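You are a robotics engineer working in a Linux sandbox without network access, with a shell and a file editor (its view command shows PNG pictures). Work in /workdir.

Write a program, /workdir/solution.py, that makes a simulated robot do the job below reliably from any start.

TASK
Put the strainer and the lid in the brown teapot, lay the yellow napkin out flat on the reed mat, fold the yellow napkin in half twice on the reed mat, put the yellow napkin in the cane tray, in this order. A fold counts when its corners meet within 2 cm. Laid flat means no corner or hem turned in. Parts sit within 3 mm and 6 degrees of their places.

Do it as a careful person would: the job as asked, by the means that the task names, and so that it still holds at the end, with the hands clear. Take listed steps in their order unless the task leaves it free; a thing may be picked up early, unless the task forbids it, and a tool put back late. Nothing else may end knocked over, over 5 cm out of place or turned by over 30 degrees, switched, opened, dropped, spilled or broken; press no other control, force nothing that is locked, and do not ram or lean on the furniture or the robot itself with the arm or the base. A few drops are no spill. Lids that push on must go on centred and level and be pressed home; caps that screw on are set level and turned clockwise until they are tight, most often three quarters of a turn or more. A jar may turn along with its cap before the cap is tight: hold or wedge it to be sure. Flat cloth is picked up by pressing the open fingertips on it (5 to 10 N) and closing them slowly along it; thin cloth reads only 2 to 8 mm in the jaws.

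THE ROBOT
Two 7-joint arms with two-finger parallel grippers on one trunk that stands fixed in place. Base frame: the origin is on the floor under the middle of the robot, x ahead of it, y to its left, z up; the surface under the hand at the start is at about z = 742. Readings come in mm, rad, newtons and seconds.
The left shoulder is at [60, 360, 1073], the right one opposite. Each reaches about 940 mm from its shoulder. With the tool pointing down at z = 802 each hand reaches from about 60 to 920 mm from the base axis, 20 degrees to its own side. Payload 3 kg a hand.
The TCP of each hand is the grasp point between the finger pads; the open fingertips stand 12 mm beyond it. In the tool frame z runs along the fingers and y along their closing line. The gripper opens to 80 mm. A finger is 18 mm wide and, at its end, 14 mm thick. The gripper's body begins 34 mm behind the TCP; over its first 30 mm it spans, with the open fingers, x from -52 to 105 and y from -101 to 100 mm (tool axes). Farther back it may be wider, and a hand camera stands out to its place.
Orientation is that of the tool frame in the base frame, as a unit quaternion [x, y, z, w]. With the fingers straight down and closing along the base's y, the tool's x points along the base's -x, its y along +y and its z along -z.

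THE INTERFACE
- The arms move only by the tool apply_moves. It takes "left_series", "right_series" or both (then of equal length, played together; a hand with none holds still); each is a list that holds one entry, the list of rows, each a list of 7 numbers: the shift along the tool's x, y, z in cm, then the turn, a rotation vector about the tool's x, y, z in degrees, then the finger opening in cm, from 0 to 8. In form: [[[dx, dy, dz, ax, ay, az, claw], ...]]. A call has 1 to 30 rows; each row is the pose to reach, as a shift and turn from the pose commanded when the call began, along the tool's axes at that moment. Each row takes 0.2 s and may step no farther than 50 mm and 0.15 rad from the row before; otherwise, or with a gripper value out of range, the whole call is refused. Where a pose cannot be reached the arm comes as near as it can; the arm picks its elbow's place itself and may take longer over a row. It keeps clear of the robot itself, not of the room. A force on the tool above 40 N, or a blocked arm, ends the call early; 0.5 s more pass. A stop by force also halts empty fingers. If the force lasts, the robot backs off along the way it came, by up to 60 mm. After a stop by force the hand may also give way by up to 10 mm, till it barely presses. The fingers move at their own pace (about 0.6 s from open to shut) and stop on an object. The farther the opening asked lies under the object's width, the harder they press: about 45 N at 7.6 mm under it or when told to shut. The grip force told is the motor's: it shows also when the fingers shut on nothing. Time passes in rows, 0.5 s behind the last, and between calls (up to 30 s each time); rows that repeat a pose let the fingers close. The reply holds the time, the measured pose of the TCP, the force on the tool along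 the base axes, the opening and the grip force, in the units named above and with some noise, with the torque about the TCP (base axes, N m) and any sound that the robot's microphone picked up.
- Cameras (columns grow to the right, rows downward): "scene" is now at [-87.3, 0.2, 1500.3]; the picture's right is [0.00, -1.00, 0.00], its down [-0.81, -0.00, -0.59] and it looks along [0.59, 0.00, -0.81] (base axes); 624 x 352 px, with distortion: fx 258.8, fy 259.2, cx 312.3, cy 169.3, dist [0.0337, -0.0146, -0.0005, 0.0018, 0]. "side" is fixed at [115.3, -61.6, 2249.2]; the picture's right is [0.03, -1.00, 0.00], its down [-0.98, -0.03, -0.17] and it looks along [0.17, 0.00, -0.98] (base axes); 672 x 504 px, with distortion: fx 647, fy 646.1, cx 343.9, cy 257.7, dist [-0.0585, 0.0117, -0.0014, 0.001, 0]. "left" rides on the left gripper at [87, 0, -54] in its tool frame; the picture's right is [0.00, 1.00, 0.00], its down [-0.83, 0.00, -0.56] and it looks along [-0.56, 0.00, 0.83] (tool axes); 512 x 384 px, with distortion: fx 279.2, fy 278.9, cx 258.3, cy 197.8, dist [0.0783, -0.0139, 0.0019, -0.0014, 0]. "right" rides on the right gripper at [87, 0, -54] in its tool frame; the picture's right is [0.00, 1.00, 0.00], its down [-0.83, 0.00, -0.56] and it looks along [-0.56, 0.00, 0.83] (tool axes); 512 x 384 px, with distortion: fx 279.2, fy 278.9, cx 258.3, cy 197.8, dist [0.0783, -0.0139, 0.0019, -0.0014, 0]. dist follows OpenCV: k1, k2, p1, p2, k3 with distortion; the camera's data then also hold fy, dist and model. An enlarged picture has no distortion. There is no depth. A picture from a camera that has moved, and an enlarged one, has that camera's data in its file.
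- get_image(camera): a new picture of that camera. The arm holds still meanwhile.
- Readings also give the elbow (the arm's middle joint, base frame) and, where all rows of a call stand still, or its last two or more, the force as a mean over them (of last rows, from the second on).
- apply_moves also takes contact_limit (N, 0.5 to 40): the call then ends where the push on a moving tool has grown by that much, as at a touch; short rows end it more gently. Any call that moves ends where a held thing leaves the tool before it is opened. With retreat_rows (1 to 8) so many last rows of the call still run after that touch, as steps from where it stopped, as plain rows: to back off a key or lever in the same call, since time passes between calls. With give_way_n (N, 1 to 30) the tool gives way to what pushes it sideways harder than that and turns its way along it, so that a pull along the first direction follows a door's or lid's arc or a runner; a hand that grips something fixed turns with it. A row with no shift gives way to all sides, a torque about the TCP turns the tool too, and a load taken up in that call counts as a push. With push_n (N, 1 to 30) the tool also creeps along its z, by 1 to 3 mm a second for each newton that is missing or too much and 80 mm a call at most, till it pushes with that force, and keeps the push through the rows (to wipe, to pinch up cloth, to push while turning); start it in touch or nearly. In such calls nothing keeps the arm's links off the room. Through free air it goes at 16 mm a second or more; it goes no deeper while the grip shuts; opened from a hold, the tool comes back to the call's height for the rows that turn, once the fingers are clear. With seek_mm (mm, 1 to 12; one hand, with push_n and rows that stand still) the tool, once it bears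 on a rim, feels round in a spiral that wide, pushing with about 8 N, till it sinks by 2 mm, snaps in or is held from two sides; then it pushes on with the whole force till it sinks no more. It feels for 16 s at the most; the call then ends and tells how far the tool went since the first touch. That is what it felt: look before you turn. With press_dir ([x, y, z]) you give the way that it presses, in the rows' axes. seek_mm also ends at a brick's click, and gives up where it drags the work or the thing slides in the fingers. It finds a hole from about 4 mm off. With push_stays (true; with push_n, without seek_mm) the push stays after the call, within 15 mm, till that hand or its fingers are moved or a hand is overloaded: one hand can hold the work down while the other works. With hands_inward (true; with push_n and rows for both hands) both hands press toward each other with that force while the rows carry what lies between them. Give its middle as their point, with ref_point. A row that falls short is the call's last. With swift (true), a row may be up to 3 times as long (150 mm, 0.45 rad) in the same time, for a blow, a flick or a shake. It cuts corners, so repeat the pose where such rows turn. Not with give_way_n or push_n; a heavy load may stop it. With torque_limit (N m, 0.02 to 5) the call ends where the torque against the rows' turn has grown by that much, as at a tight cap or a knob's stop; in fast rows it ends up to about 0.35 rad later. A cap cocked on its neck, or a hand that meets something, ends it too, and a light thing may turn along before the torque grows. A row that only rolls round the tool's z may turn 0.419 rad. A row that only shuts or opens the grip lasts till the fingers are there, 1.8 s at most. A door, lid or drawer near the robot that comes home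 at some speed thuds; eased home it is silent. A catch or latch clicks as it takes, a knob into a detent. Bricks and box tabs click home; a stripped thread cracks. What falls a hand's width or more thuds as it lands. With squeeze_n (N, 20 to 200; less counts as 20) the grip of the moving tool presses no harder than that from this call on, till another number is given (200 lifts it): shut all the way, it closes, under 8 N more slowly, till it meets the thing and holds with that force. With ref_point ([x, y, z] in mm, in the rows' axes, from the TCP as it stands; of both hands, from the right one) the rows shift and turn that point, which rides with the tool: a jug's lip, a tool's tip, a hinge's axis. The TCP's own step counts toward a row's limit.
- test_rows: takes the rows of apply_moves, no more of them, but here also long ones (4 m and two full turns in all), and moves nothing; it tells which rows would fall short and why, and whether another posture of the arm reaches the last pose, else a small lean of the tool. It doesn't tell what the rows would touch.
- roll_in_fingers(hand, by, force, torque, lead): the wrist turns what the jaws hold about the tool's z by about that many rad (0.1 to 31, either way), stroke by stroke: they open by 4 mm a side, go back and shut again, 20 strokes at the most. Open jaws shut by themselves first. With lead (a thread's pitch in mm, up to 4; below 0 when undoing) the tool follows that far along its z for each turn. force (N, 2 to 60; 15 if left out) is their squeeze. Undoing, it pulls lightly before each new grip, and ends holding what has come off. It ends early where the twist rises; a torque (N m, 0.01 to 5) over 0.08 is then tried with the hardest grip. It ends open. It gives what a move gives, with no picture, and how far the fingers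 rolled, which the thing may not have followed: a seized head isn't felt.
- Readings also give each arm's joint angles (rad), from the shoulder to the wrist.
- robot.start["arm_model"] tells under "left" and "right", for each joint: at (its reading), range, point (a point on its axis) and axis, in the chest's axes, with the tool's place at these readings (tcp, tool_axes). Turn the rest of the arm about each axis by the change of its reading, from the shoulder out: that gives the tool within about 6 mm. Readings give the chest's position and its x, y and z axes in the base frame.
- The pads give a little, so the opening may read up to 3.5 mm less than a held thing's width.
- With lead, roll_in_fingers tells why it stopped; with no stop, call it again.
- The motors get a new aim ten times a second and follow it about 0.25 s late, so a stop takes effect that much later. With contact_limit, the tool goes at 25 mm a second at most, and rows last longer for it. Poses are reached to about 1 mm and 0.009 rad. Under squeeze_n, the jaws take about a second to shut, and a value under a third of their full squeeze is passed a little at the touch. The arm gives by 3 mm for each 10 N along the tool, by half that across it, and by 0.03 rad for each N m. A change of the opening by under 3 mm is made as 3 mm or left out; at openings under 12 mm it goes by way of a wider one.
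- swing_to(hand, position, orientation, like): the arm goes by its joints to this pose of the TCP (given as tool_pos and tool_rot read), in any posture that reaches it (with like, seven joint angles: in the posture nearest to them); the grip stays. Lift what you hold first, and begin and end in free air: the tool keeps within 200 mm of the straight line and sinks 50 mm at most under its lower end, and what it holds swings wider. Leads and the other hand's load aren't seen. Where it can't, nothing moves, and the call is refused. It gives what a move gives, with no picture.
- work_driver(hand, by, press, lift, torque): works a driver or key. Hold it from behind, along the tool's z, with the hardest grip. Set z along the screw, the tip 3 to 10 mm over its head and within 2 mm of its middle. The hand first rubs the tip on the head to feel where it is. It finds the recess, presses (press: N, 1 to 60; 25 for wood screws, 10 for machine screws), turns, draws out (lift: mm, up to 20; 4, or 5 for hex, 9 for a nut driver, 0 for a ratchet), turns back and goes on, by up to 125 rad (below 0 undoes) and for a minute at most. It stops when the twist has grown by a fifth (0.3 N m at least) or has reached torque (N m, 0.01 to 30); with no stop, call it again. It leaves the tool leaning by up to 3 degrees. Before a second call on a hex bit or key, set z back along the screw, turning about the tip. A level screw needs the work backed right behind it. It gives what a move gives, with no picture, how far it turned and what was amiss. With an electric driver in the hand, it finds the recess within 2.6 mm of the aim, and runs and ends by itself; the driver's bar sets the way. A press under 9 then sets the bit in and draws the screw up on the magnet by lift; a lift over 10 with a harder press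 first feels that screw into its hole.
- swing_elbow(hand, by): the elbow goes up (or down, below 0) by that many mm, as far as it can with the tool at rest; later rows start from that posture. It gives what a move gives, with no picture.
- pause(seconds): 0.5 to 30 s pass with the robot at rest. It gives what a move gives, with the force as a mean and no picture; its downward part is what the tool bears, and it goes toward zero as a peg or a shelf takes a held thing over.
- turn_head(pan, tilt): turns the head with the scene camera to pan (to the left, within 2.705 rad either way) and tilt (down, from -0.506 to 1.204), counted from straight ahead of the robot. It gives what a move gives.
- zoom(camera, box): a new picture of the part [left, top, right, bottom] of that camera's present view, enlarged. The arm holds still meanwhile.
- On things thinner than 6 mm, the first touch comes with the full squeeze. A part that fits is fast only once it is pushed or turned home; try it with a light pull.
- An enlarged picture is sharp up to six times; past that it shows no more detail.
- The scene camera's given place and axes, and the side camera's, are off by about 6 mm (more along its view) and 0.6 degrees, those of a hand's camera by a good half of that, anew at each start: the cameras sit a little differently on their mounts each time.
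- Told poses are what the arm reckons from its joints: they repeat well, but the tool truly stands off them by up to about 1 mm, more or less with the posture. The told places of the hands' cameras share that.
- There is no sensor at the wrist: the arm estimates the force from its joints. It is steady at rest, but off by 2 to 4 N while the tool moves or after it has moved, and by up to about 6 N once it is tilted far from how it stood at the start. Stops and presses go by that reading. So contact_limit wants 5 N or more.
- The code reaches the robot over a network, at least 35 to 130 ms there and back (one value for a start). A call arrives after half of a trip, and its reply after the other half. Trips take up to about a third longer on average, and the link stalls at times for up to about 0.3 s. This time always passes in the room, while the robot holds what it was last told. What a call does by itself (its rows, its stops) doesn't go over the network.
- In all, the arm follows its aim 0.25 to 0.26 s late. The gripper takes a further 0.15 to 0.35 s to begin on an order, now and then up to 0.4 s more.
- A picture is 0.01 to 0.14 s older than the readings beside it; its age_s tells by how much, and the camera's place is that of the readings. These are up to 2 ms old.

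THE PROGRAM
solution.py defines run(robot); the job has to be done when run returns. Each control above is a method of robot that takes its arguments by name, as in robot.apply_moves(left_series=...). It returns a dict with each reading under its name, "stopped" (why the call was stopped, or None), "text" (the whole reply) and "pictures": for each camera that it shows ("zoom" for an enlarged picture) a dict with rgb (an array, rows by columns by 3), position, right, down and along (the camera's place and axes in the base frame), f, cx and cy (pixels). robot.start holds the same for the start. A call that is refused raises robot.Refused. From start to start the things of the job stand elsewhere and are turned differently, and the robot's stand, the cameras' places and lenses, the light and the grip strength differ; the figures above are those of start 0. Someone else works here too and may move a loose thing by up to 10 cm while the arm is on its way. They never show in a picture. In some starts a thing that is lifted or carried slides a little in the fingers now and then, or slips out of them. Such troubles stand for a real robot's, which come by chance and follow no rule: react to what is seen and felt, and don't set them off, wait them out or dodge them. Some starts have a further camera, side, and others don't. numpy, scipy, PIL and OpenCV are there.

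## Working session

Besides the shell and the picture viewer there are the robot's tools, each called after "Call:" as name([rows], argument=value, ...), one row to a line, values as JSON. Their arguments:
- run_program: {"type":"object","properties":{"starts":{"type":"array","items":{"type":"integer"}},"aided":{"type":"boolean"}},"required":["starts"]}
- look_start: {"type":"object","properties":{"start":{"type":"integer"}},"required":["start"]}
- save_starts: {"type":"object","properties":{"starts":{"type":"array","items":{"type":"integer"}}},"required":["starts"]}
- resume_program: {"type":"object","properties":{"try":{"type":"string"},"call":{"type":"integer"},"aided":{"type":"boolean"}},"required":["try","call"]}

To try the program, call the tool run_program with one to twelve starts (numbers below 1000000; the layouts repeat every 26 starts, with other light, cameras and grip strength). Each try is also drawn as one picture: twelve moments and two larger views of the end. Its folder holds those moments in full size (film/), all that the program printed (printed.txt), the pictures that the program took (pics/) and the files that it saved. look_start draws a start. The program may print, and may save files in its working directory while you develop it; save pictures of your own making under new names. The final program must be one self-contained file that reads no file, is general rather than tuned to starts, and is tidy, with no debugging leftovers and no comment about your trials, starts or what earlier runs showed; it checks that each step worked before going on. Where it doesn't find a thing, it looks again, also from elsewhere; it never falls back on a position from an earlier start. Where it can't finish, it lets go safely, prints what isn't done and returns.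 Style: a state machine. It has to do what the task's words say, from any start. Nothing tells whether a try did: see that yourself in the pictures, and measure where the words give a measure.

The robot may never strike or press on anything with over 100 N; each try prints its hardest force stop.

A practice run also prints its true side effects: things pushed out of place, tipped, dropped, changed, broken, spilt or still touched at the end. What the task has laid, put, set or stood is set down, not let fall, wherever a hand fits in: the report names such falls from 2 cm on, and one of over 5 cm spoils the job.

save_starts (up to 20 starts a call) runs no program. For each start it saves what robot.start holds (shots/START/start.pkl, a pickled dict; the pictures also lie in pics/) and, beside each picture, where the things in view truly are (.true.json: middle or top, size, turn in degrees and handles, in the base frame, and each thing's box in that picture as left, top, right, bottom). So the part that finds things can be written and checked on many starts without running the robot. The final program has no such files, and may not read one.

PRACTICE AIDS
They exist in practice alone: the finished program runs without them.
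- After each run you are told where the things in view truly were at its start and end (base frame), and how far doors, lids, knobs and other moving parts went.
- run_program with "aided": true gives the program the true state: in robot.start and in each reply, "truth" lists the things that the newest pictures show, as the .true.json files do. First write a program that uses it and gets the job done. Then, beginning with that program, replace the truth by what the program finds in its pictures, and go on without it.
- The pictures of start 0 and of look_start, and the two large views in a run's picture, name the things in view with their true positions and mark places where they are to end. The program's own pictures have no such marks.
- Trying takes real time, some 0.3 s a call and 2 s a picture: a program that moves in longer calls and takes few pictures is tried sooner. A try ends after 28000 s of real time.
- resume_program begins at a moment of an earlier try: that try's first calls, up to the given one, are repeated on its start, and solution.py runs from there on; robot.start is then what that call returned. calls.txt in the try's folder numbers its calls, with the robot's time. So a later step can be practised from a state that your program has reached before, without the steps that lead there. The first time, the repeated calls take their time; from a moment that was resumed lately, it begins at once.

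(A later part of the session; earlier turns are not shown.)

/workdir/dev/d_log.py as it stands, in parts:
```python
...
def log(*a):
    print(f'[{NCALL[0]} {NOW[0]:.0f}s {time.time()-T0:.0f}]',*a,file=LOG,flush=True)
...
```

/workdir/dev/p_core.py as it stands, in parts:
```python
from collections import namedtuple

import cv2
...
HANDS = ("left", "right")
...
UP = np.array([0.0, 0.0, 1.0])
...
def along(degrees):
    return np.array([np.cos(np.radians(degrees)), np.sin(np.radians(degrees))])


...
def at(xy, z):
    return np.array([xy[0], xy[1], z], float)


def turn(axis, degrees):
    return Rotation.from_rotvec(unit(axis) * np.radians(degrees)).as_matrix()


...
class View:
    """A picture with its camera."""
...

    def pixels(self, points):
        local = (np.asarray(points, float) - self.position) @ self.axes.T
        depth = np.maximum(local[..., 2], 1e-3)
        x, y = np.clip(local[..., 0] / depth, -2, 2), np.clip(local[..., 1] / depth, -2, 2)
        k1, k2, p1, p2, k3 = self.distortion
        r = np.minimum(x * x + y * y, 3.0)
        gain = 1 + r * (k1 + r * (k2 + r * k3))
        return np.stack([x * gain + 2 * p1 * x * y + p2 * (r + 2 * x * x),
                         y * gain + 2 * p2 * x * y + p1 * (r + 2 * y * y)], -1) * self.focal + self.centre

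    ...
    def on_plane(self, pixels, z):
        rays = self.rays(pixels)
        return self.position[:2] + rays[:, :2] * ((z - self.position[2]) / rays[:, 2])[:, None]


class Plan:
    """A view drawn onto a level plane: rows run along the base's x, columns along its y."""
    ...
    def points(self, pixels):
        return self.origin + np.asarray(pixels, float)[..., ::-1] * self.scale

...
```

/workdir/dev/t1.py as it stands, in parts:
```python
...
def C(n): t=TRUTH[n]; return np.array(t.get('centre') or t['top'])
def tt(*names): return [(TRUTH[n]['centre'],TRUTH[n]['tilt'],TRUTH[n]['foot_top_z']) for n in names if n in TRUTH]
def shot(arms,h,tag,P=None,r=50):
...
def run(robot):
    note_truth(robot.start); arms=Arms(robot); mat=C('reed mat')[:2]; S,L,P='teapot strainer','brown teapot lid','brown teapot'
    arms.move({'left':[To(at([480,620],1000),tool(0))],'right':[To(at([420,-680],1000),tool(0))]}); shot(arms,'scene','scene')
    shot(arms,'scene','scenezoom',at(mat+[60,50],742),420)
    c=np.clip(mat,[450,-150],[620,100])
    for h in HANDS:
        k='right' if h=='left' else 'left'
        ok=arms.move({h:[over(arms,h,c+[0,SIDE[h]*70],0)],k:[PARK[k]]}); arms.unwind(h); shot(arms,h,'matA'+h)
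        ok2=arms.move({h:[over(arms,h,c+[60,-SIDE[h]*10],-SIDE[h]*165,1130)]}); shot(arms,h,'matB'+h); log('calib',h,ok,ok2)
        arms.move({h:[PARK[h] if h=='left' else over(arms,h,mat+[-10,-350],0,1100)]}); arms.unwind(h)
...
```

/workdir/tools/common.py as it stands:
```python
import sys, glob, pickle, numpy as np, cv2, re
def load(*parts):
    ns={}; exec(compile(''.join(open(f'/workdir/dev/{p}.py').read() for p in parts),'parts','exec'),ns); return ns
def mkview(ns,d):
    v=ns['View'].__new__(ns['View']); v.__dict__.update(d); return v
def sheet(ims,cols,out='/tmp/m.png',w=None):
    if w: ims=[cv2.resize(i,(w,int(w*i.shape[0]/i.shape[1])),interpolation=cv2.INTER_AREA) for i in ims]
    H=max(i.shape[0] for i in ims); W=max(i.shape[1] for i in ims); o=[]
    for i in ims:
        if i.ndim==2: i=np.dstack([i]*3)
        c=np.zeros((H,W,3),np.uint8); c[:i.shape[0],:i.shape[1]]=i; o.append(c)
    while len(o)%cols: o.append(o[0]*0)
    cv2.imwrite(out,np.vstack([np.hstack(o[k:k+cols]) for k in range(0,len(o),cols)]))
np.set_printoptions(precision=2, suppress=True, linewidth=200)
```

```bash
cd /workdir; python3 - <<'E'
s=open('dev/p_core.py').read()
s=s.replace('''from collections import namedtuple
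''','''import copy
from collections import namedtuple
''')
s=s.replace('''    def pixels(self, points):
        local =''','''    def remounted(self, error):
        """The same view from a camera that is shifted (mm) and turned (degrees) along its own axes."""
        view = copy.copy(self)
        view.position = self.position + error[:3] @ self.axes
        view.axes = Rotation.from_rotvec(error[3:], degrees=True).as_matrix() @ self.axes
        return view

    def pixels(self, points):
        local =''',1)
open('dev/p_core.py','w').write(s)
E
cat > dev/p_shapes.py <<'E'


# ---------------------------------------------------------------- seeing rigid things

# A level edge: points about its middle, their outward normals, and a shade that rises across it.
Shape = namedtuple("Shape", "points normals shade")


def blueness(rgb):
    rgb = rgb.astype(np.float32)
    return (rgb[..., 2] - rgb[..., 0]) / (rgb.mean() + 10)


def brightness(rgb):
    return np.sqrt(rgb.astype(np.float32).mean(-1) / (rgb.mean() + 10)).astype(np.float32)


def not_brown(rgb):
    light = np.log(rgb.astype(np.float32) + 8)
    return 2 * (light[..., 1] - light[..., 0])


def circle(radius, shade):
    normals = along(np.arange(0, 360, 4.0)).T
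    return Shape(radius * normals, normals, shade)


def rectangle(size, shade):
    normals = along(np.repeat([0, 90, 180, 270], 40)).T
    slide = np.tile(np.linspace(-0.85, 0.85, 40), 4)[:, None] * normals[:, ::-1]
    return Shape((normals + slide) * size / 2, normals, shade)


def turned(shape, yaw):
    rotation = turn(UP, yaw)[:2, :2]
    return Shape(shape.points @ rotation.T, shape.normals @ rotation.T, shape.shade)


def match(plan, shape):
    """For each place in the plan, the share of the shape's edge that is seen when it is put there."""
    slope = np.array(np.gradient(cv2.GaussianBlur(shape.shade(plan.rgb), (0, 0), 1.0)))
    slope *= cv2.erode(plan.seen.astype(np.uint8), np.ones((5, 5))) / (np.linalg.norm(slope, axis=0) + 0.02)
    cells = np.round(shape.points / plan.scale).astype(int)
    half = np.abs(cells).max()
    kernels = np.zeros((2, 2 * half + 1, 2 * half + 1), np.float32)
    for kernel, part in zip(kernels, shape.normals.T):
        np.add.at(kernel, tuple((cells + half).T), part / len(cells))
    return sum(cv2.filter2D(s, -1, k, borderType=cv2.BORDER_CONSTANT) for s, k in zip(slope, kernels))


def best_place(plan, score):
    return plan.points(np.unravel_index(score.argmax(), score.shape)[::-1]), float(score.max())


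def edge_pixels(view, shape, middle, reach):
    """Where the shade rises most within reach of each point of the shape: the pixels and whose they are."""
    steps = np.linspace(-reach, reach, 41)
    probes = middle[:2] + shape.points[:, None] + steps[:, None] * shape.normals[:, None]
    uv = view.pixels(np.dstack([probes, np.full(probes.shape[:2], middle[2])])).astype(np.float32)
    rise = gaussian_filter1d(cv2.remap(shape.shade(view.rgb), uv[..., 0], uv[..., 1], cv2.INTER_LINEAR), 2.0, order=1)
    rise *= ((uv > 1) & (uv < view.size - 2)).all((1, 2))[:, None]
    top = rise.max(1)
    index = np.flatnonzero((top > 0.3 * np.percentile(top, 85)) & (top > 0) & (np.abs(rise.argmax(1) - 20) < 18))
    weight = np.maximum(rise[index] - 0.7 * top[index, None], 0) * (np.abs(np.arange(41) - rise[index].argmax(1)[:, None]) < 7)
    return (uv[index] * weight[..., None]).sum(1) / weight.sum(1)[:, None], index


def edge_misses(view, pixels, shape, index, middle):
    return ((view.on_plane(pixels, middle[2]) - middle[:2] - shape.points[index]) * shape.normals[index]).sum(1)


def fit_circle(view, shape, middle, give):
    """The circle's middle, its height free by about give mm, and the share of its edge that fits."""
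    guess = middle = np.array(middle, float)
    for reach in (5.0, 2.5):
        pixels, index = edge_pixels(view, shape, middle, reach)
        if len(index) < 12:
            return middle, 0.0
        fit = least_squares(lambda m: np.r_[edge_misses(view, pixels, shape, index, m), (m[2] - guess[2]) / give],
                            middle, loss="cauchy", f_scale=0.5)
        middle = fit.x
    return middle, float((np.abs(fit.fun[:-1]) < 0.8).sum() / len(shape.points))


def find_rectangle(view, shape, near, half, yaws):
    """The middle and yaw of the rectangle, and the share of its edge that is seen."""
    plan = Plan(view, near, half, near[2], 3.0)
    (middle, share), yaw = max(((best_place(plan, match(plan, turned(shape, yaw))), yaw) for yaw in yaws),
                               key=lambda found: found[0][1])
    return at(middle, near[2]), yaw, share


def calibrate(views, shape, middle, yaw):
    """Fits the mat's place and the mounting errors of both hand cameras to the mat's edges in all views."""
    def mounts(x):
        return {"left": x[3:9], "right": x[9:15]}

    def misses(x):
        return np.concatenate([edge_misses(view.remounted(mounts(x)[hand]), pixels, turned(shape, x[2]), index,
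                                           at(x, middle[2])) / 1.5 for hand, view, pixels, index in edges]
                              + [x[3:] / np.tile([2.0, 2.0, 2.0, 0.22, 0.22, 0.22], 2)])

    x = np.r_[middle[:2], yaw, np.zeros(12)]
    for reach in (18.0, 7.0):
        edges = [(hand, view, *edge_pixels(view.remounted(mounts(x)[hand]), turned(shape, x[2]), at(x, middle[2]), reach))
                 for hand, view in views]
        edges = [e for e in edges if len(e[2])]
        x = least_squares(misses, x, loss="cauchy", f_scale=1.0).x
    return x[:2], x[2], mounts(x), float(np.mean(np.abs(misses(x)[:-12]) < 0.7))
E
cat > /tmp/a.py <<'E'
import sys; sys.path.insert(0,'/workdir/tools')
from common import *
import json,time
ns=load('p_core','p_shapes'); globals().update(ns)
MATS=rectangle(np.array([440,440]),blueness); TR=rectangle(np.array([360,220]),blueness)
def T_of(s):
    T={}
    for f in glob.glob(f'shots/{s}/pics/*.true.json'):
        for t in json.load(open(f))['things']: T[t['name']]=t
    return T
for s in range(0,40,2):
    st=pickle.load(open(f'shots/{s}/start.pkl','rb')); T=T_of(s); t=time.time()
    m,yaw,sh=find_rectangle(View(st['pictures']['scene']),MATS,np.array([650,0,742.]),np.array([500,700]),range(-12,13,3))
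    print(s,m-T['reed mat']['top'],yaw,round(sh,2),round(time.time()-t,2))
cal={}
for d in sorted(glob.glob('runs/016_*')):
    L=lambda tag: pickle.load(open(glob.glob(f'{d}/shot*_{tag}.pkl')[0],'rb'))
    sc=L('scene'); T=sc['truth']
    m,yaw,sh=find_rectangle(View(sc['pic']),MATS,np.array([650,0,742.]),np.array([500,700]),range(-12,13,3))
    views=[(h,View(L('mat'+k+h)['pic'])) for h in HANDS for k in 'AB']; t=time.time()
    c,y,mo,share=calibrate(views,MATS,m,yaw); cal[d]=mo
    print(d,m-T['reed mat']['top'],yaw,round(sh,2),'|',c-T['reed mat']['top'][:2],round(y,2),mo['left'],mo['right'],round(share,2),round(time.time()-t,2))
    c,y,mo,share=calibrate([views[0]]+views[2:],MATS,m,yaw)
    print('      3 views',c-T['reed mat']['top'][:2],round(y,2),mo['left'],mo['right'],round(share,2))
    m2,yaw,sh=find_rectangle(View(L('tray')['pic']).remounted(mo['right']),TR,at(c+[0,-350],760),np.array([330,300]),range(-12,13,3)); print('      tray',m2-T['cane tray']['centre'],yaw,sh)
pickle.dump(cal,open('/tmp/cal.pkl','wb'))
E
python3 /tmp/a.py
```

```text
0 [0. 1. 0.] 0 0.82 0.12
2 [ 8. -1.  0.] 0 0.84 0.12
4 [7. 1. 0.] 0 0.86 0.12
6 [ 3. -7.  0.] 0 0.83 0.12
8 [-12.  12.   0.] 0 0.85 0.12
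10 [-8.  8.  0.] 0 0.84 0.12
12 [ 8. -3.  0.] 0 0.81 0.12
14 [ 6. 10.  0.] 0 0.83 0.12
16 [  3. -12.   0.] 0 0.84 0.12
18 [-16.   2.   0.] 0 0.88 0.12
20 [ 3. -5.  0.] 0 0.87 0.12
22 [-2.  4.  0.] 0 0.85 0.12
24 [-4. -5.  0.] 0 0.82 0.12
26 [  0. -11.   0.] 0 0.84 0.12
28 [32. -1.  0.] 0 0.79 0.12
30 [4. 1. 0.] 0 0.84 0.12
32 [30. -7.  0.] 0 0.76 0.12
34 [-6. -3.  0.] 0 0.83 0.12
36 [ 7. -4.  0.] 0 0.82 0.12
38 [ 5. -3.  0.] 0 0.85 0.12
runs/016_start0 [0. 1. 0.] 0 0.82 | [ 0.73 -0.57] 0.07 [-0.13  3.   -0.39  0.02 -0.23  0.01] [ 8.98  4.21 -4.12 -0.24 -0.    0.44] 0.91 0.11
      3 views [0.85 0.38] -0.18 [ 1.04  3.97 -0.64 -0.04 -0.26 -0.14] [ 7.72  4.53 -4.03 -0.27 -0.09  0.09] 1.0
      tray [6.85 0.38 9.  ] 0 0.670448899269104
runs/016_start11 [24. -4.  0.] 0 0.82 | [43.49 -1.  ] 0.01 [-0.23  0.31 -1.49  0.21  0.05  0.16] [ 1.51 -0.47 -1.47  0.1   0.02 -0.16] 1.0 0.13
      3 views [-4.63 -0.88] 0.03 [-0.15 -0.21 -1.71  0.09  0.04  0.14] [ 1.51  0.46 -1.23  0.11 -0.   -0.16] 1.0
      tray [ 1.37 -0.88  9.  ] 0 0.6666819453239441
runs/016_start12 [ 8. -3.  0.] 0 0.81 | [ 0.51 -0.43] 1.18 [-0.11  1.75 -3.28  0.17  0.02  1.09] [-1.23  0.04 -4.85  0.34 -0.18  1.17] 0.99 0.11
      3 views [1.07 0.  ] 0.06 [-0.23  4.47 -2.75  0.09  0.18 -0.02] [-0.97 -0.78 -4.99  0.33 -0.01  0.06] 0.99
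      tray [7.07 0.   9.  ] 0 0.6742231249809265
runs/016_start14 [ 6. 10.  0.] 0 0.83 | [1.94 2.28] -0.11 [ 2.56  1.24  0.66 -0.49  0.23 -0.  ] [-3.32 -0.83 -0.04  0.12  0.24  0.06] 0.99 0.13
      3 views [1.94 2.28] -0.11 [ 1.26  0.69  0.37 -0.45  0.07 -0.01] [-3.32 -0.83 -0.04  0.12  0.23  0.07] 0.99
      tray [43.94 -0.72  9.  ] 0 0.6703630089759827
runs/016_start15 [-6.  5.  0.] 0 0.85 | [ 0.46 -0.9 ] 0.1 [ 3.92 -2.07  1.5   0.01 -0.09  0.11] [  0.     2.93 -10.5   -0.    -0.28  -0.1 ] 1.0 0.15
      3 views [ 4.29 -0.72] 0.12 [ 3.11  1.2   1.65  0.05 -0.2   0.11] [-0.01  6.86 -9.75 -0.02 -0.29 -0.09] 1.0
      tray [10.29 -0.72  9.  ] 0 0.6776389479637146
runs/016_start2 [ 8. -1.  0.] 0 0.84 | [0.37 1.5 ] 0.08 [ 4.45  2.35 -4.59  0.23 -0.11  0.22] [ 3.54 -0.33  5.14 -0.06 -0.15 -0.16] 0.99 0.14
      3 views [0.37 1.5 ] 0.08 [ 4.56  1.93 -4.7   0.26 -0.1   0.23] [ 3.54 -0.33  5.15 -0.06 -0.15 -0.16] 1.0
      tray [6.37 1.5  9.  ] 0 0.6616061329841614
runs/016_start25 [ 1. -1.  0.] 0 0.86 | [-0.22  0.12] 0.15 [-0.95  1.6   5.23  0.12 -0.51  0.01] [ 0.31  1.89 -4.75  0.08 -0.23 -0.02] 0.99 0.09
      3 views [-0.22  0.12] 0.15 [-0.45  1.38  5.21  0.11 -0.45  0.01] [ 0.33  1.87 -4.74  0.08 -0.23 -0.02] 1.0
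      tray [2.78 0.12 9.  ] 0 0.6676340103149414
runs/016_start5 [-2.  9.  0.] 0 0.83 | [-1.58 -1.2 ] 0.53 [ 1.54  1.21 -9.48  0.1  -0.16  0.5 ] [-0.3   3.37  1.08  0.24  0.    0.58] 1.0 0.15
      3 views [-1.21 -0.61] -0.01 [ 1.99  0.94 -9.67  0.26 -0.11 -0.  ] [-0.76  3.04  1.05  0.24  0.04 -0.  ] 1.0
      tray [ 4.79 -0.61  9.  ] 0 0.6659339666366577
```

```bash
cd /workdir; python3 - <<'E'
s=open('dev/p_shapes.py').read()
s=s.replace('''    rgb = rgb.astype(np.float32)
    return (rgb[..., 2] - rgb[..., 0]) / (rgb.mean() + 10)
''','''    rgb = rgb.astype(np.float32)
    return np.maximum(rgb[..., 2] - rgb[..., 0], 0) / (rgb.mean() + 10)
''')
a=s.index('def calibrate')
s=s[:a]+'''def calibrate(views, shape, middle, yaw):
    """Fits the mat's place and the mounting errors of both hand cameras to the mat's edges in all views."""
    likely = np.r_[np.tile([2.5, 2.5, 4.5, 0.22, 0.22, 0.22], 2), np.full(3 * len(views), 0.6)]

    def mounts(x):
        return {"left": x[3:9], "right": x[9:15]}

    def corrected(x):
        return [view.remounted(mounts(x)[hand] + np.r_[sway, 0, 0, 0])
                for (hand, view), sway in zip(views, x[15:].reshape(-1, 3))]

    def misses(x):
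        return np.concatenate([edge_misses(view, pixels, turned(shape, x[2]), index, at(x, middle[2])) / 1.5
                               for view, (pixels, index) in zip(corrected(x), edges) if len(index)])

    x = np.r_[middle[:2], yaw, np.zeros(len(likely))]
    for reach in (22.0, 7.0):
        edges = [edge_pixels(view, turned(shape, x[2]), at(x, middle[2]), reach) for view in corrected(x)]
        x = least_squares(lambda v: np.r_[np.arctan(misses(v)), v[3:] / likely], x).x
    return x[:2], mounts(x), float(np.mean(np.abs(misses(x)) < 0.7))
'''
open('dev/p_shapes.py','w').write(s)
s=open('/tmp/a.py').read()
s=s.replace('c,y,mo,share=','y=0;c,mo,share=').replace("for s in range(0,40,2):","for s in range(28,40,1):")
open('/tmp/a.py','w').write(s)
E
python3 /tmp/a.py
```

```text
28 [20.  8.  0.] 0 0.42 0.12
29 [  6. -13.   0.] 0 0.57 0.11
30 [ 7. -2.  0.] 0 0.71 0.11
31 [10.  3.  0.] 0 0.5 0.12
32 [18.  2.  0.] 0 0.42 0.12
33 [11. -2.  0.] 0 0.77 0.12
34 [-6. -3.  0.] 0 0.64 0.12
35 [ 5. -6.  0.] 0 0.61 0.11
36 [ 7. -4.  0.] 0 0.78 0.12
37 [-6. -7.  0.] 0 0.67 0.12
38 [ 5. -3.  0.] 0 0.78 0.11
39 [13.  5.  0.] 0 0.53 0.12
runs/016_start0 [3. 1. 0.] 0 0.61 | [ 0.94 -0.59] 0 [ 0.55  2.66  1.17  0.04 -0.11 -0.09] [ 6.93  3.29 -2.28 -0.19 -0.18  0.1 ] 1.0 0.15
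      3 views [0.97 0.12] 0 [ 1.51  3.07  1.13  0.01 -0.15 -0.1 ] [ 6.86  3.4  -2.26 -0.19 -0.19  0.09] 1.0
      tray [6.97 0.12 9.  ] 0 0.5936225652694702
runs/016_start11 [15. -4.  0.] 0 0.53 | [-1.53 -0.66] 0 [-0.83  1.15 -1.15  0.18 -0.04  0.14] [ 2.08  2.81  0.2   0.15  0.   -0.15] 1.0 0.21
      3 views [-1.55 -0.68] 0 [-0.58  1.44 -0.98  0.15 -0.02  0.13] [ 2.07  2.82  0.21  0.15 -0.   -0.13] 1.0
      tray [ 4.45 -0.68  9.  ] 0 0.6129347085952759
runs/016_start12 [ 8. -6.  0.] -3 0.43 | [ 0.61 -0.07] 0 [-0.54  2.4  -2.15  0.16  0.12  0.02] [-0.37 -0.22 -2.86  0.23  0.01  0.13] 1.0 0.12
      3 views [ 1.11 -0.2 ] 0 [-0.86  3.42 -1.81  0.15  0.13 -0.01] [-0.27 -0.33 -2.92  0.24  0.03  0.08] 1.0
      tray [10.11 -0.2   9.  ] 0 0.5791791677474976
runs/016_start14 [ 9. 10.  0.] 0 0.58 | [2.06 2.04] 0 [ 0.68  0.11  2.09 -0.42  0.09 -0.02] [-3.02 -0.53  1.86  0.06  0.23  0.08] 1.0 0.18
      3 views [2.08 2.04] 0 [ 0.52 -0.56  2.07 -0.36  0.06 -0.03] [-3.01 -0.54  1.85  0.06  0.23  0.07] 1.0
      tray [11.08 -0.96  9.  ] 0 0.5981106758117676
runs/016_start15 [-6.  5.  0.] 0 0.76 | [ 0.52 -0.87] 0 [ 2.58 -2.04  3.87 -0.03 -0.18  0.05] [ 0.83  2.62 -9.54 -0.   -0.21 -0.14] 1.0 0.18
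      3 views [ 0.41 -3.21] 0 [ 1.05 -1.87  4.15 -0.06 -0.09  0.05] [-0.79  2.42 -9.76 -0.   -0.14 -0.12] 1.0
      tray [ 6.41 -3.21  9.  ] 0 0.624235987663269
runs/016_start2 [11. -1.  0.] 0 0.71 | [0.2  1.13] 0 [ 3.09  2.18 -3.31  0.22 -0.16  0.18] [ 3.85 -0.39  6.86 -0.09 -0.13 -0.17] 0.99 0.15
      3 views [0.2  1.14] 0 [ 2.86  2.11 -3.54  0.21 -0.18  0.17] [ 3.85 -0.39  6.86 -0.09 -0.13 -0.16] 1.0
      tray [9.2  1.14 9.  ] 0 0.5951783061027527
runs/016_start25 [ 1. -1.  0.] 0 0.81 | [-0.24  0.19] 0 [-0.46  1.65  7.11  0.08 -0.32 -0.02] [ 1.    1.72 -3.62  0.09 -0.16 -0.05] 0.99 0.14
      3 views [-0.19  0.15] 0 [ 0.26  1.25  6.44  0.06 -0.22 -0.01] [ 1.02  1.74 -3.6   0.08 -0.16 -0.03] 1.0
      tray [8.81 0.15 9.  ] 0 0.6156983375549316
runs/016_start5 [-2.  9.  0.] 0 0.69 | [-1.38 -1.13] 0 [ 1.79  1.66 -7.85  0.07 -0.05  0.05] [0.22 2.62 3.12 0.23 0.1  0.05] 1.0 0.17
      3 views [-0.95 -0.98] 0 [ 1.78  1.43 -7.64  0.19 -0.06  0.01] [0.27 2.58 3.08 0.23 0.12 0.  ] 1.0
      tray [ 5.05 -0.98  9.  ] 0 0.5815660953521729
```

```bash
cd /workdir; cat > /tmp/b.py <<'E'
import sys; sys.path.insert(0,'/workdir/tools')
from common import *
ns=load('p_core','p_shapes'); globals().update(ns)
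ims=[]
for s in (28,32,11,12,31,39,33,36):
    st=pickle.load(open(f'shots/{s}/start.pkl','rb')); p=Plan(View(st['pictures']['scene']),[650,0],np.array([500,700]),742,3.)
    r=p.rgb.astype(float); b=(r[...,2]-r[...,0])/(r.mean()+10)
    ims+= [p.rgb[::-1,::-1,::-1],np.clip(128+b[::-1,::-1]*250,0,255).astype(np.uint8)]
sheet(ims,4)
E
python3 /tmp/b.py
```

```text
(no output)
```

View /tmp/m.png

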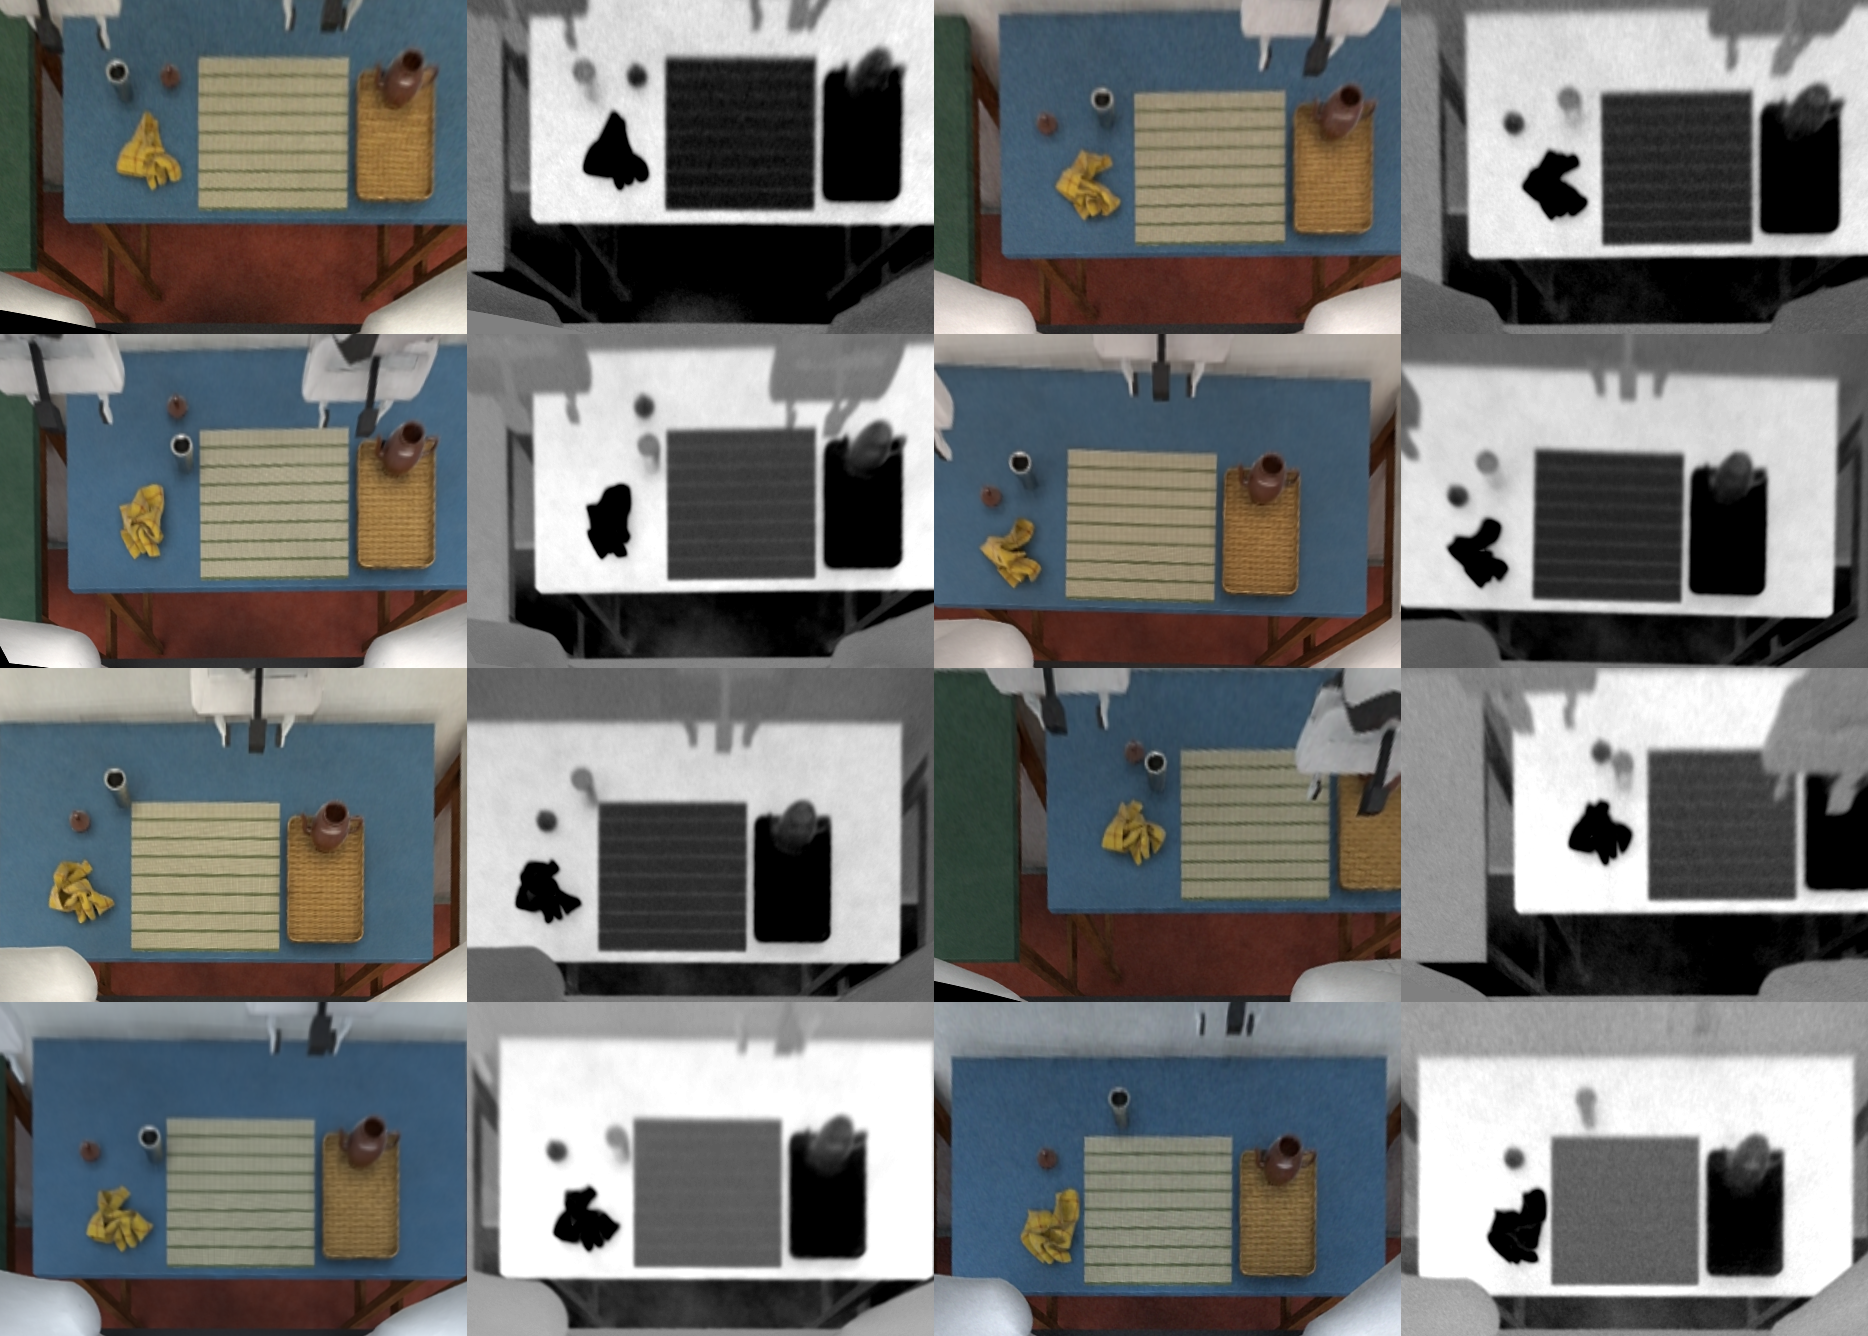

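```bash
cd /workdir; sed -i 's/return np.maximum(rgb\[..., 2\] - rgb\[..., 0\], 0) \/ (rgb.mean() + 10)/return (rgb[..., 2] - rgb[..., 0]) \/ (rgb.mean() + 10)/; s/axis=0) + 0.02)/axis=0) + 0.04)/; s/plan = Plan(view, near, half, near\[2\], 3.0)/plan = Plan(view, near, half, near[2], 5.0)/' dev/p_shapes.py
cat > /tmp/a.py <<'E'
import sys; sys.path.insert(0,'/workdir/tools')
from common import *
import json,time
ns=load('p_core','p_shapes'); globals().update(ns)
MATS=rectangle(np.array([440,440]),blueness); TR=rectangle(np.array([360,220]),blueness)
def T_of(s):
    T={}
    for f in glob.glob(f'shots/{s}/pics/*.true.json'):
        for t in json.load(open(f))['things']: T[t['name']]=t
    return T
o=[]
for s in range(40):
    st=pickle.load(open(f'shots/{s}/start.pkl','rb')); T=T_of(s); t=time.time()
    m,yaw,sh=find_rectangle(View(st['pictures']['scene']),MATS,np.array([650,0,742.]),np.array([500,700]),range(-12,13,3))
    o.append([*(m-T['reed mat']['top'])[:2],yaw,sh])
o=np.array(o); print(o.min(0),o.max(0))
cal={}
for d in sorted(glob.glob('runs/016_*')):
    L=lambda tag: pickle.load(open(glob.glob(f'{d}/shot*_{tag}.pkl')[0],'rb'))
    sc=L('scene'); T=sc['truth']
    m,yaw,sh=find_rectangle(View(sc['pic']),MATS,np.array([650,0,742.]),np.array([500,700]),range(-12,13,3))
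    views=[(h,View(L('mat'+k+h)['pic'])) for h in HANDS for k in 'AB']; t=time.time()
    m,yaw,sh=find_rectangle(views[2][1],MATS,m,np.array([320,320]),range(-12,13,3))
    c,mo,share=calibrate(views,MATS,m,yaw); cal[d]=mo
    print(d,m-T['reed mat']['top'],yaw,round(sh,2),'|',c-T['reed mat']['top'][:2],mo['left'],mo['right'],round(share,2),round(time.time()-t,2))
pickle.dump(cal,open('/tmp/cal.pkl','wb'))
# geometry
def geom(tags,name,shade,r0,dz0):
  for d in sorted(glob.glob('runs/016_*')):
    for tag in tags:
        f=glob.glob(f'{d}/shot*_{tag}.pkl')
        if not f: continue
        s=pickle.load(open(f[0],'rb')); t=s['truth'][name]
        if 'zoom' not in s or t['tilt']>2: continue
        h='left' if tag.startswith('pick') else 'right'; v=View(s['zoom']).remounted(cal[d][h]); c=at(t['centre'],t['foot_top_z'][1]+dz0); r=r0
        for k in range(3):
            sh=circle(r,shade); px,i=edge_pixels(v,sh,c,4.0)
            if len(i)<20: break
            P=v.on_plane(px,c[2]); f=least_squares(lambda x:np.linalg.norm(P-x[:2],axis=1)-x[2],np.r_[c[:2],r],loss='cauchy',f_scale=.4); c[:2]=f.x[:2]; r=f.x[2]
        else: print(d[-7:],tag,'off',c[:2]-t['centre'][:2],'r',round(r,1),'fit',(abs(f.fun)<.6).sum(),'cam',(v.position-c).round())
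geom(['pickner','matner','inhandner','donener'],'teapot strainer',brightness,23.5,0)
geom(['pot','potwithner'],'brown teapot',brightness,24,0)
geom(['picklid','matlid','inhandlid'],'brown teapot lid',not_brown,30,-24)
E
python3 /tmp/a.py
```

```text
[-15.   -10.     0.     0.73] [30.   15.    0.    0.82]
runs/016_start0 [  0. -10.   0.] 0 0.58 | [ 0.77 -0.48] [ 0.85  2.75 -0.3   0.06 -0.1  -0.1 ] [ 6.46  3.55 -3.99 -0.19 -0.21  0.09] 1.0 0.33
runs/016_start11 [-5.  0.  0.] 0 0.59 | [-1.63 -0.51] [-0.72  1.1  -1.89  0.18 -0.07  0.14] [ 1.72  3.   -0.76  0.15 -0.03 -0.15] 1.0 0.46
runs/016_start12 [0. 0. 0.] 0 0.62 | [0.47 0.05] [-0.26  2.5  -3.19  0.16  0.14  0.02] [-1.18 -0.19 -4.78  0.27 -0.05  0.11] 0.99 0.26
runs/016_start14 [ 5. 10.  0.] 0 0.62 | [1.81 2.23] [ 1.66  0.31  0.28 -0.41  0.15  0.  ] [-3.75 -0.53  0.14  0.09  0.17  0.06] 0.99 0.88
runs/016_start15 [-5. -5.  0.] 0 0.53 | [ 0.41 -0.9 ] [ 3.18 -2.    1.39  0.01 -0.15  0.06] [  0.61   2.58 -10.61   0.01  -0.2   -0.15] 1.0 0.2
runs/016_start2 [ 0. -5.  0.] 0 0.78 | [0.34 1.37] [ 3.96  2.46 -4.66  0.21 -0.14  0.2 ] [ 3.46 -0.19  5.13 -0.08 -0.15 -0.18] 0.99 0.25
runs/016_start25 [5. 0. 0.] 0 0.69 | [-0.3   0.06] [ 0.12  1.83  5.57  0.08 -0.35 -0.02] [ 0.73  1.85 -4.65  0.08 -0.18 -0.05] 0.99 0.19
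runs/016_start5 [-10.   0.   0.] 0 0.6 | [-1.57 -0.99] [ 2.14  1.81 -9.23  0.08 -0.02  0.04] [-0.44  2.84  0.97  0.25  0.06  0.05] 1.0 0.31
_start0 pickner off [-0.99  1.21] r 23.1 fit 89 cam [-83.  16. 132.]
_start0 matner off [-2.25  0.67] r 23.0 fit 89 cam [-87.   7. 135.]
_start0 inhandner off [-0.87 -0.2 ] r 24.3 fit 47 cam [-85. -19.  60.]
start11 pickner off [-2.27  1.69] r 22.8 fit 88 cam [-79.  24. 133.]
start11 matner off [-3.18 -0.31] r 22.6 fit 85 cam [-165.   -1.  132.]
start12 pickner off [-2.95 -0.7 ] r 23.0 fit 90 cam [-84.  -7. 134.]
start12 matner off [0.02 0.16] r 23.1 fit 84 cam [-105.  -90.  184.]
start12 inhandner off [-0.31  0.03] r 23.0 fit 61 cam [-105.  -88.  181.]
start14 pickner off [-0.92  1.63] r 23.1 fit 90 cam [-84.   8. 129.]
start14 matner off [0.84 0.36] r 23.1 fit 90 cam [-89.  -4. 128.]
start14 inhandner off [ 0.35 -0.56] r 22.6 fit 76 cam [-89.  -4.  53.]
start14 donener off [ 1.06 -0.22] r 23.1 fit 88 cam [-94. -10. 122.]
start15 pickner off [-0.16 -1.52] r 22.6 fit 73 cam [ 48. -10. 147.]
start15 matner off [-0.32  1.13] r 23.2 fit 90 cam [-90.  -1. 142.]
start15 inhandner off [-0.06  1.46] r 22.9 fit 86 cam [-91.  -1.  66.]
start15 donener off [-1.41  0.09] r 23.1 fit 89 cam [-91.  -7. 131.]
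_start2 pickner off [-1.15  1.03] r 23.0 fit 90 cam [-84.   6. 133.]
_start2 matner off [-2.14  1.6 ] r 23.0 fit 90 cam [-83.   1. 127.]
start25 pickner off [ 1.68 -3.32] r 22.8 fit 87 cam [ 63. -29. 131.]
start25 matner off [-2.    0.99] r 22.9 fit 89 cam [-85.  -0. 135.]
start25 inhandner off [-0.58  1.3 ] r 24.2 fit 47 cam [-87.  -0.  59.]
start25 donener off [-2.2   1.18] r 22.7 fit 87 cam [-95.  -0. 127.]
_start5 pickner off [-2.77 -0.3 ] r 23.0 fit 90 cam [-87.   6. 139.]
_start5 matner off [-2.3   0.54] r 22.9 fit 89 cam [-82.  -0. 129.]
_start5 inhandner off [-1.78  0.6 ] r 22.5 fit 41 cam [-79. -21. 168.]
_start0 pot off [-3.19 -1.94] r 25.4 fit 76 cam [-82.   9. 134.]
_start0 potwithner off [-1.96 -1.72] r 26.2 fit 82 cam [-50.   9. 204.]
start11 pot off [-3.9  -2.08] r 25.4 fit 68 cam [-82.   3. 130.]
start11 potwithner off [-2.89 -1.96] r 26.3 fit 89 cam [-49.   5. 200.]
start12 pot off [-1.19 -1.04] r 25.6 fit 64 cam [-88.   0. 133.]
start14 pot off [-0.92 -2.48] r 25.4 fit 66 cam [-85.  -2. 128.]
start14 potwithner off [ 0.48 -3.3 ] r 26.2 fit 88 cam [-53.  -1. 196.]
start15 pot off [-2.12 -1.36] r 25.6 fit 68 cam [-88.   1. 136.]
start15 potwithner off [-0.64 -2.02] r 26.4 fit 89 cam [-54.   1. 207.]
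_start2 pot off [-3.1  -1.02] r 25.4 fit 68 cam [-81.   5. 124.]
_start2 potwithner off [-1.88 -0.93] r 26.3 fit 88 cam [-50.   5. 194.]
start25 pot off [-3.42 -0.82] r 25.3 fit 76 cam [-85.   2. 134.]
start25 potwithner off [-2.55 -1.09] r 26.2 fit 88 cam [-51.   1. 203.]
_start5 pot off [-3.51 -0.99] r 25.3 fit 72 cam [-81.   2. 130.]
_start0 picklid off [0.91 1.03] r 30.4 fit 89 cam [-87.   4. 152.]
_start0 matlid off [0.82 0.57] r 30.5 fit 67 cam [-120. -137.  207.]
_start0 inhandlid off [-0.34  1.43] r 31.9 fit 43 cam [-120. -136.  207.]
start11 picklid off [1.79 0.05] r 30.2 fit 90 cam [ 19.  -4. 179.]
start11 matlid off [-1.79 -1.01] r 29.7 fit 24 cam [-80.   2. 148.]
start12 picklid off [-0.67 -0.69] r 30.4 fit 84 cam [-83. -23. 155.]
start12 matlid off [1.31 1.51] r 29.6 fit 30 cam [-88.  -4. 149.]
start14 picklid off [-0.69  0.51] r 30.2 fit 90 cam [ 51.  -6. 169.]
start14 matlid off [ 1.81 -0.26] r 30.2 fit 82 cam [-87.  -6. 150.]
start15 picklid off [ 1.53 -0.63] r 30.4 fit 81 cam [-89.  -2. 149.]
start15 matlid off [0.56 1.18] r 31.4 fit 54 cam [-148. -214.  215.]
_start2 picklid off [-1.24 -1.54] r 30.3 fit 90 cam [ 51. -14. 176.]
_start2 matlid off [-3.45  1.2 ] r 28.2 fit 29 cam [-82.   2. 142.]
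start25 picklid off [ 1.05 -2.15] r 30.2 fit 90 cam [-19.   9. 171.]
start25 matlid off [0.3 1. ] r 30.2 fit 80 cam [-89.  -1. 150.]
start25 inhandlid off [-1.46  0.49] r 30.3 fit 40 cam [-88.   1.  77.]
_start5 picklid off [-0.85 -0.13] r 30.3 fit 87 cam [-89. -11. 159.]
```

```bash
cd /workdir; for r in 010_start3 012_start3 013_start3; do echo "== $r"; grep -v "TEST\|SWING" runs/$r/log.txt | cut -c1-260; done; python3 tools/ex.py 6 310 012_start3 013_start3
```

```text
== 010_start3
[0 0s 426] EXP dict(dir=1,inset=24,slope=240)
[2 146s 428] RESULT start area 100 open 0.99 [[407, -226, 744], [701, -230, 745], [703, 64, 743], [411, 66, 745]]
[2 146s 428] DO mid1 [[554.0, 44.0], [557.0, -199.0]]
[7 156s 466] PINCH took 4.0 [(-0.5, 6.3), (0.2, 5.0)] [(1.7, 38.6), (1.7, 39.5)]
[10 159s 487] hang open 0.08 [[388, -227, 762], [389, -228, 763], [388, 65, 764], [388, 61, 765]]
[13 163s 506] laid open 0.49 [[494, -226, 745], [497, -228, 743], [500, 69, 743], [496, 65, 746]]
[16 168s 518] RESULT mid1 area 51 open 0.5 [[494, -226, 745], [497, -228, 743], [500, 69, 743], [495, 65, 746]]
[16 168s 518] DO mid2 [[567.0, -77.0]]
[22 177s 539] PINCH took 3.4 [(0.3, 7.5)] [(1.7, 37.5)]
[24 180s 552] hang open 0.16 [[510, 91, 753], [559, -26, 743], [549, 69, 746], [513, 108, 755]]
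[27 184s 569] laid open 0.29 [[500, -16, 743], [558, -51, 743], [568, 64, 748], [493, -17, 749]]
[30 188s 579] RESULT mid2 area 29 open 0.29 [[499, -16, 743], [558, -51, 743], [568, 64, 748], [492, -17, 748]]
== 012_start3
[0 0s 9] EXP dict(inset=66,w=76)
[2 173s 18] [ 1.  -0.1  2.5]
[5 178s 44] pinched 1.7 35.8 open 0.46 [[493, -225, 744], [497, -229, 743], [502, 62, 746], [495, 36, 747]]
[8 181s 63] hang open 0.2 [[491, 40, 760], [624, -58, 743], [596, 90, 753], [504, 67, 777]]
[10 184s 79] laid open 0.32 [[492, 0, 750], [632, -61, 743], [579, 85, 750], [491, -23, 757]]
[12 186s 88] let go open 0.33 [[492, 0, 750], [632, -61, 743], [579, 85, 750], [491, -23, 756]]
[14 190s 93] RESULT start area 32 open 0.33 [[492, 0, 750], [632, -61, 743], [579, 85, 750], [491, -23, 756]]
[16 192s 97] above 59.8 0.1 open 0.33 [[492, 0, 750], [632, -61, 743], [579, 85, 750], [491, -23, 756]]
[19 196s 116] regrip 1.7 39.2 open 0.31 [[491, -1, 750], [632, -61, 743], [578, 85, 750], [491, -24, 756]]
[21 202s 151] in tray open 0.34 [[498, -375, 755], [648, -347, 742], [576, -288, 743], [488, -395, 763]]
[23 206s 166] end open 0.34 [[498, -375, 755], [648, -347, 742], [576, -287, 743], [487, -394, 763]]
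== 013_start3
[0 0s 9] EXP dict(inset=68,w=70,F=[14,20,8])
[2 183s 59] 14 [-0.1 -1.8 14. ] 4.8 -1.2999999999999545
[4 185s 73] pinched 2.4 39.2 open 0.39 [[495, -193, 745], [499, -198, 743], [503, 44, 743], [498, 40, 746]]
[6 200s 147] 20 [ 0.8 -0.4 18.3] 6.5 -1.2999999999999545
[8 202s 161] pinched 2.7 39.5 open 0.37 [[498, -190, 744], [502, -195, 743], [501, 34, 743], [498, 30, 746]]
[11 205s 185] hang open 0.07 [[505, 77, 792], [522, 72, 782], [497, 108, 787], [497, 112, 791]]
[13 208s 208] laid open 0.22 [[505, -43, 743], [526, -31, 744], [493, -29, 743], [495, -31, 746]]
[15 210s 219] let go open 0.26 [[505, -43, 743], [525, -31, 744], [493, -28, 743], [494, -30, 745]]
[17 214s 225] RESULT start area 26 open 0.26 [[505, -43, 743], [525, -31, 744], [493, -28, 743], [494, -30, 745]]
[19 216s 230] above 59.8 0.1 open 0.26 [[505, -43, 743], [525, -31, 744], [493, -28, 743], [494, -30, 745]]
[22 220s 251] regrip 2.7 39.2 open 0.21 [[506, -38, 743], [527, -27, 744], [495, -30, 744], [496, -32, 747]]
[24 226s 286] in tray open 0.22 [[490, -414, 747], [508, -430, 746], [483, -405, 751], [483, -407, 754]]
[26 231s 300] end open 0.25 [[490, -414, 746], [508, -429, 746], [483, -404, 750], [483, -406, 752]]
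```

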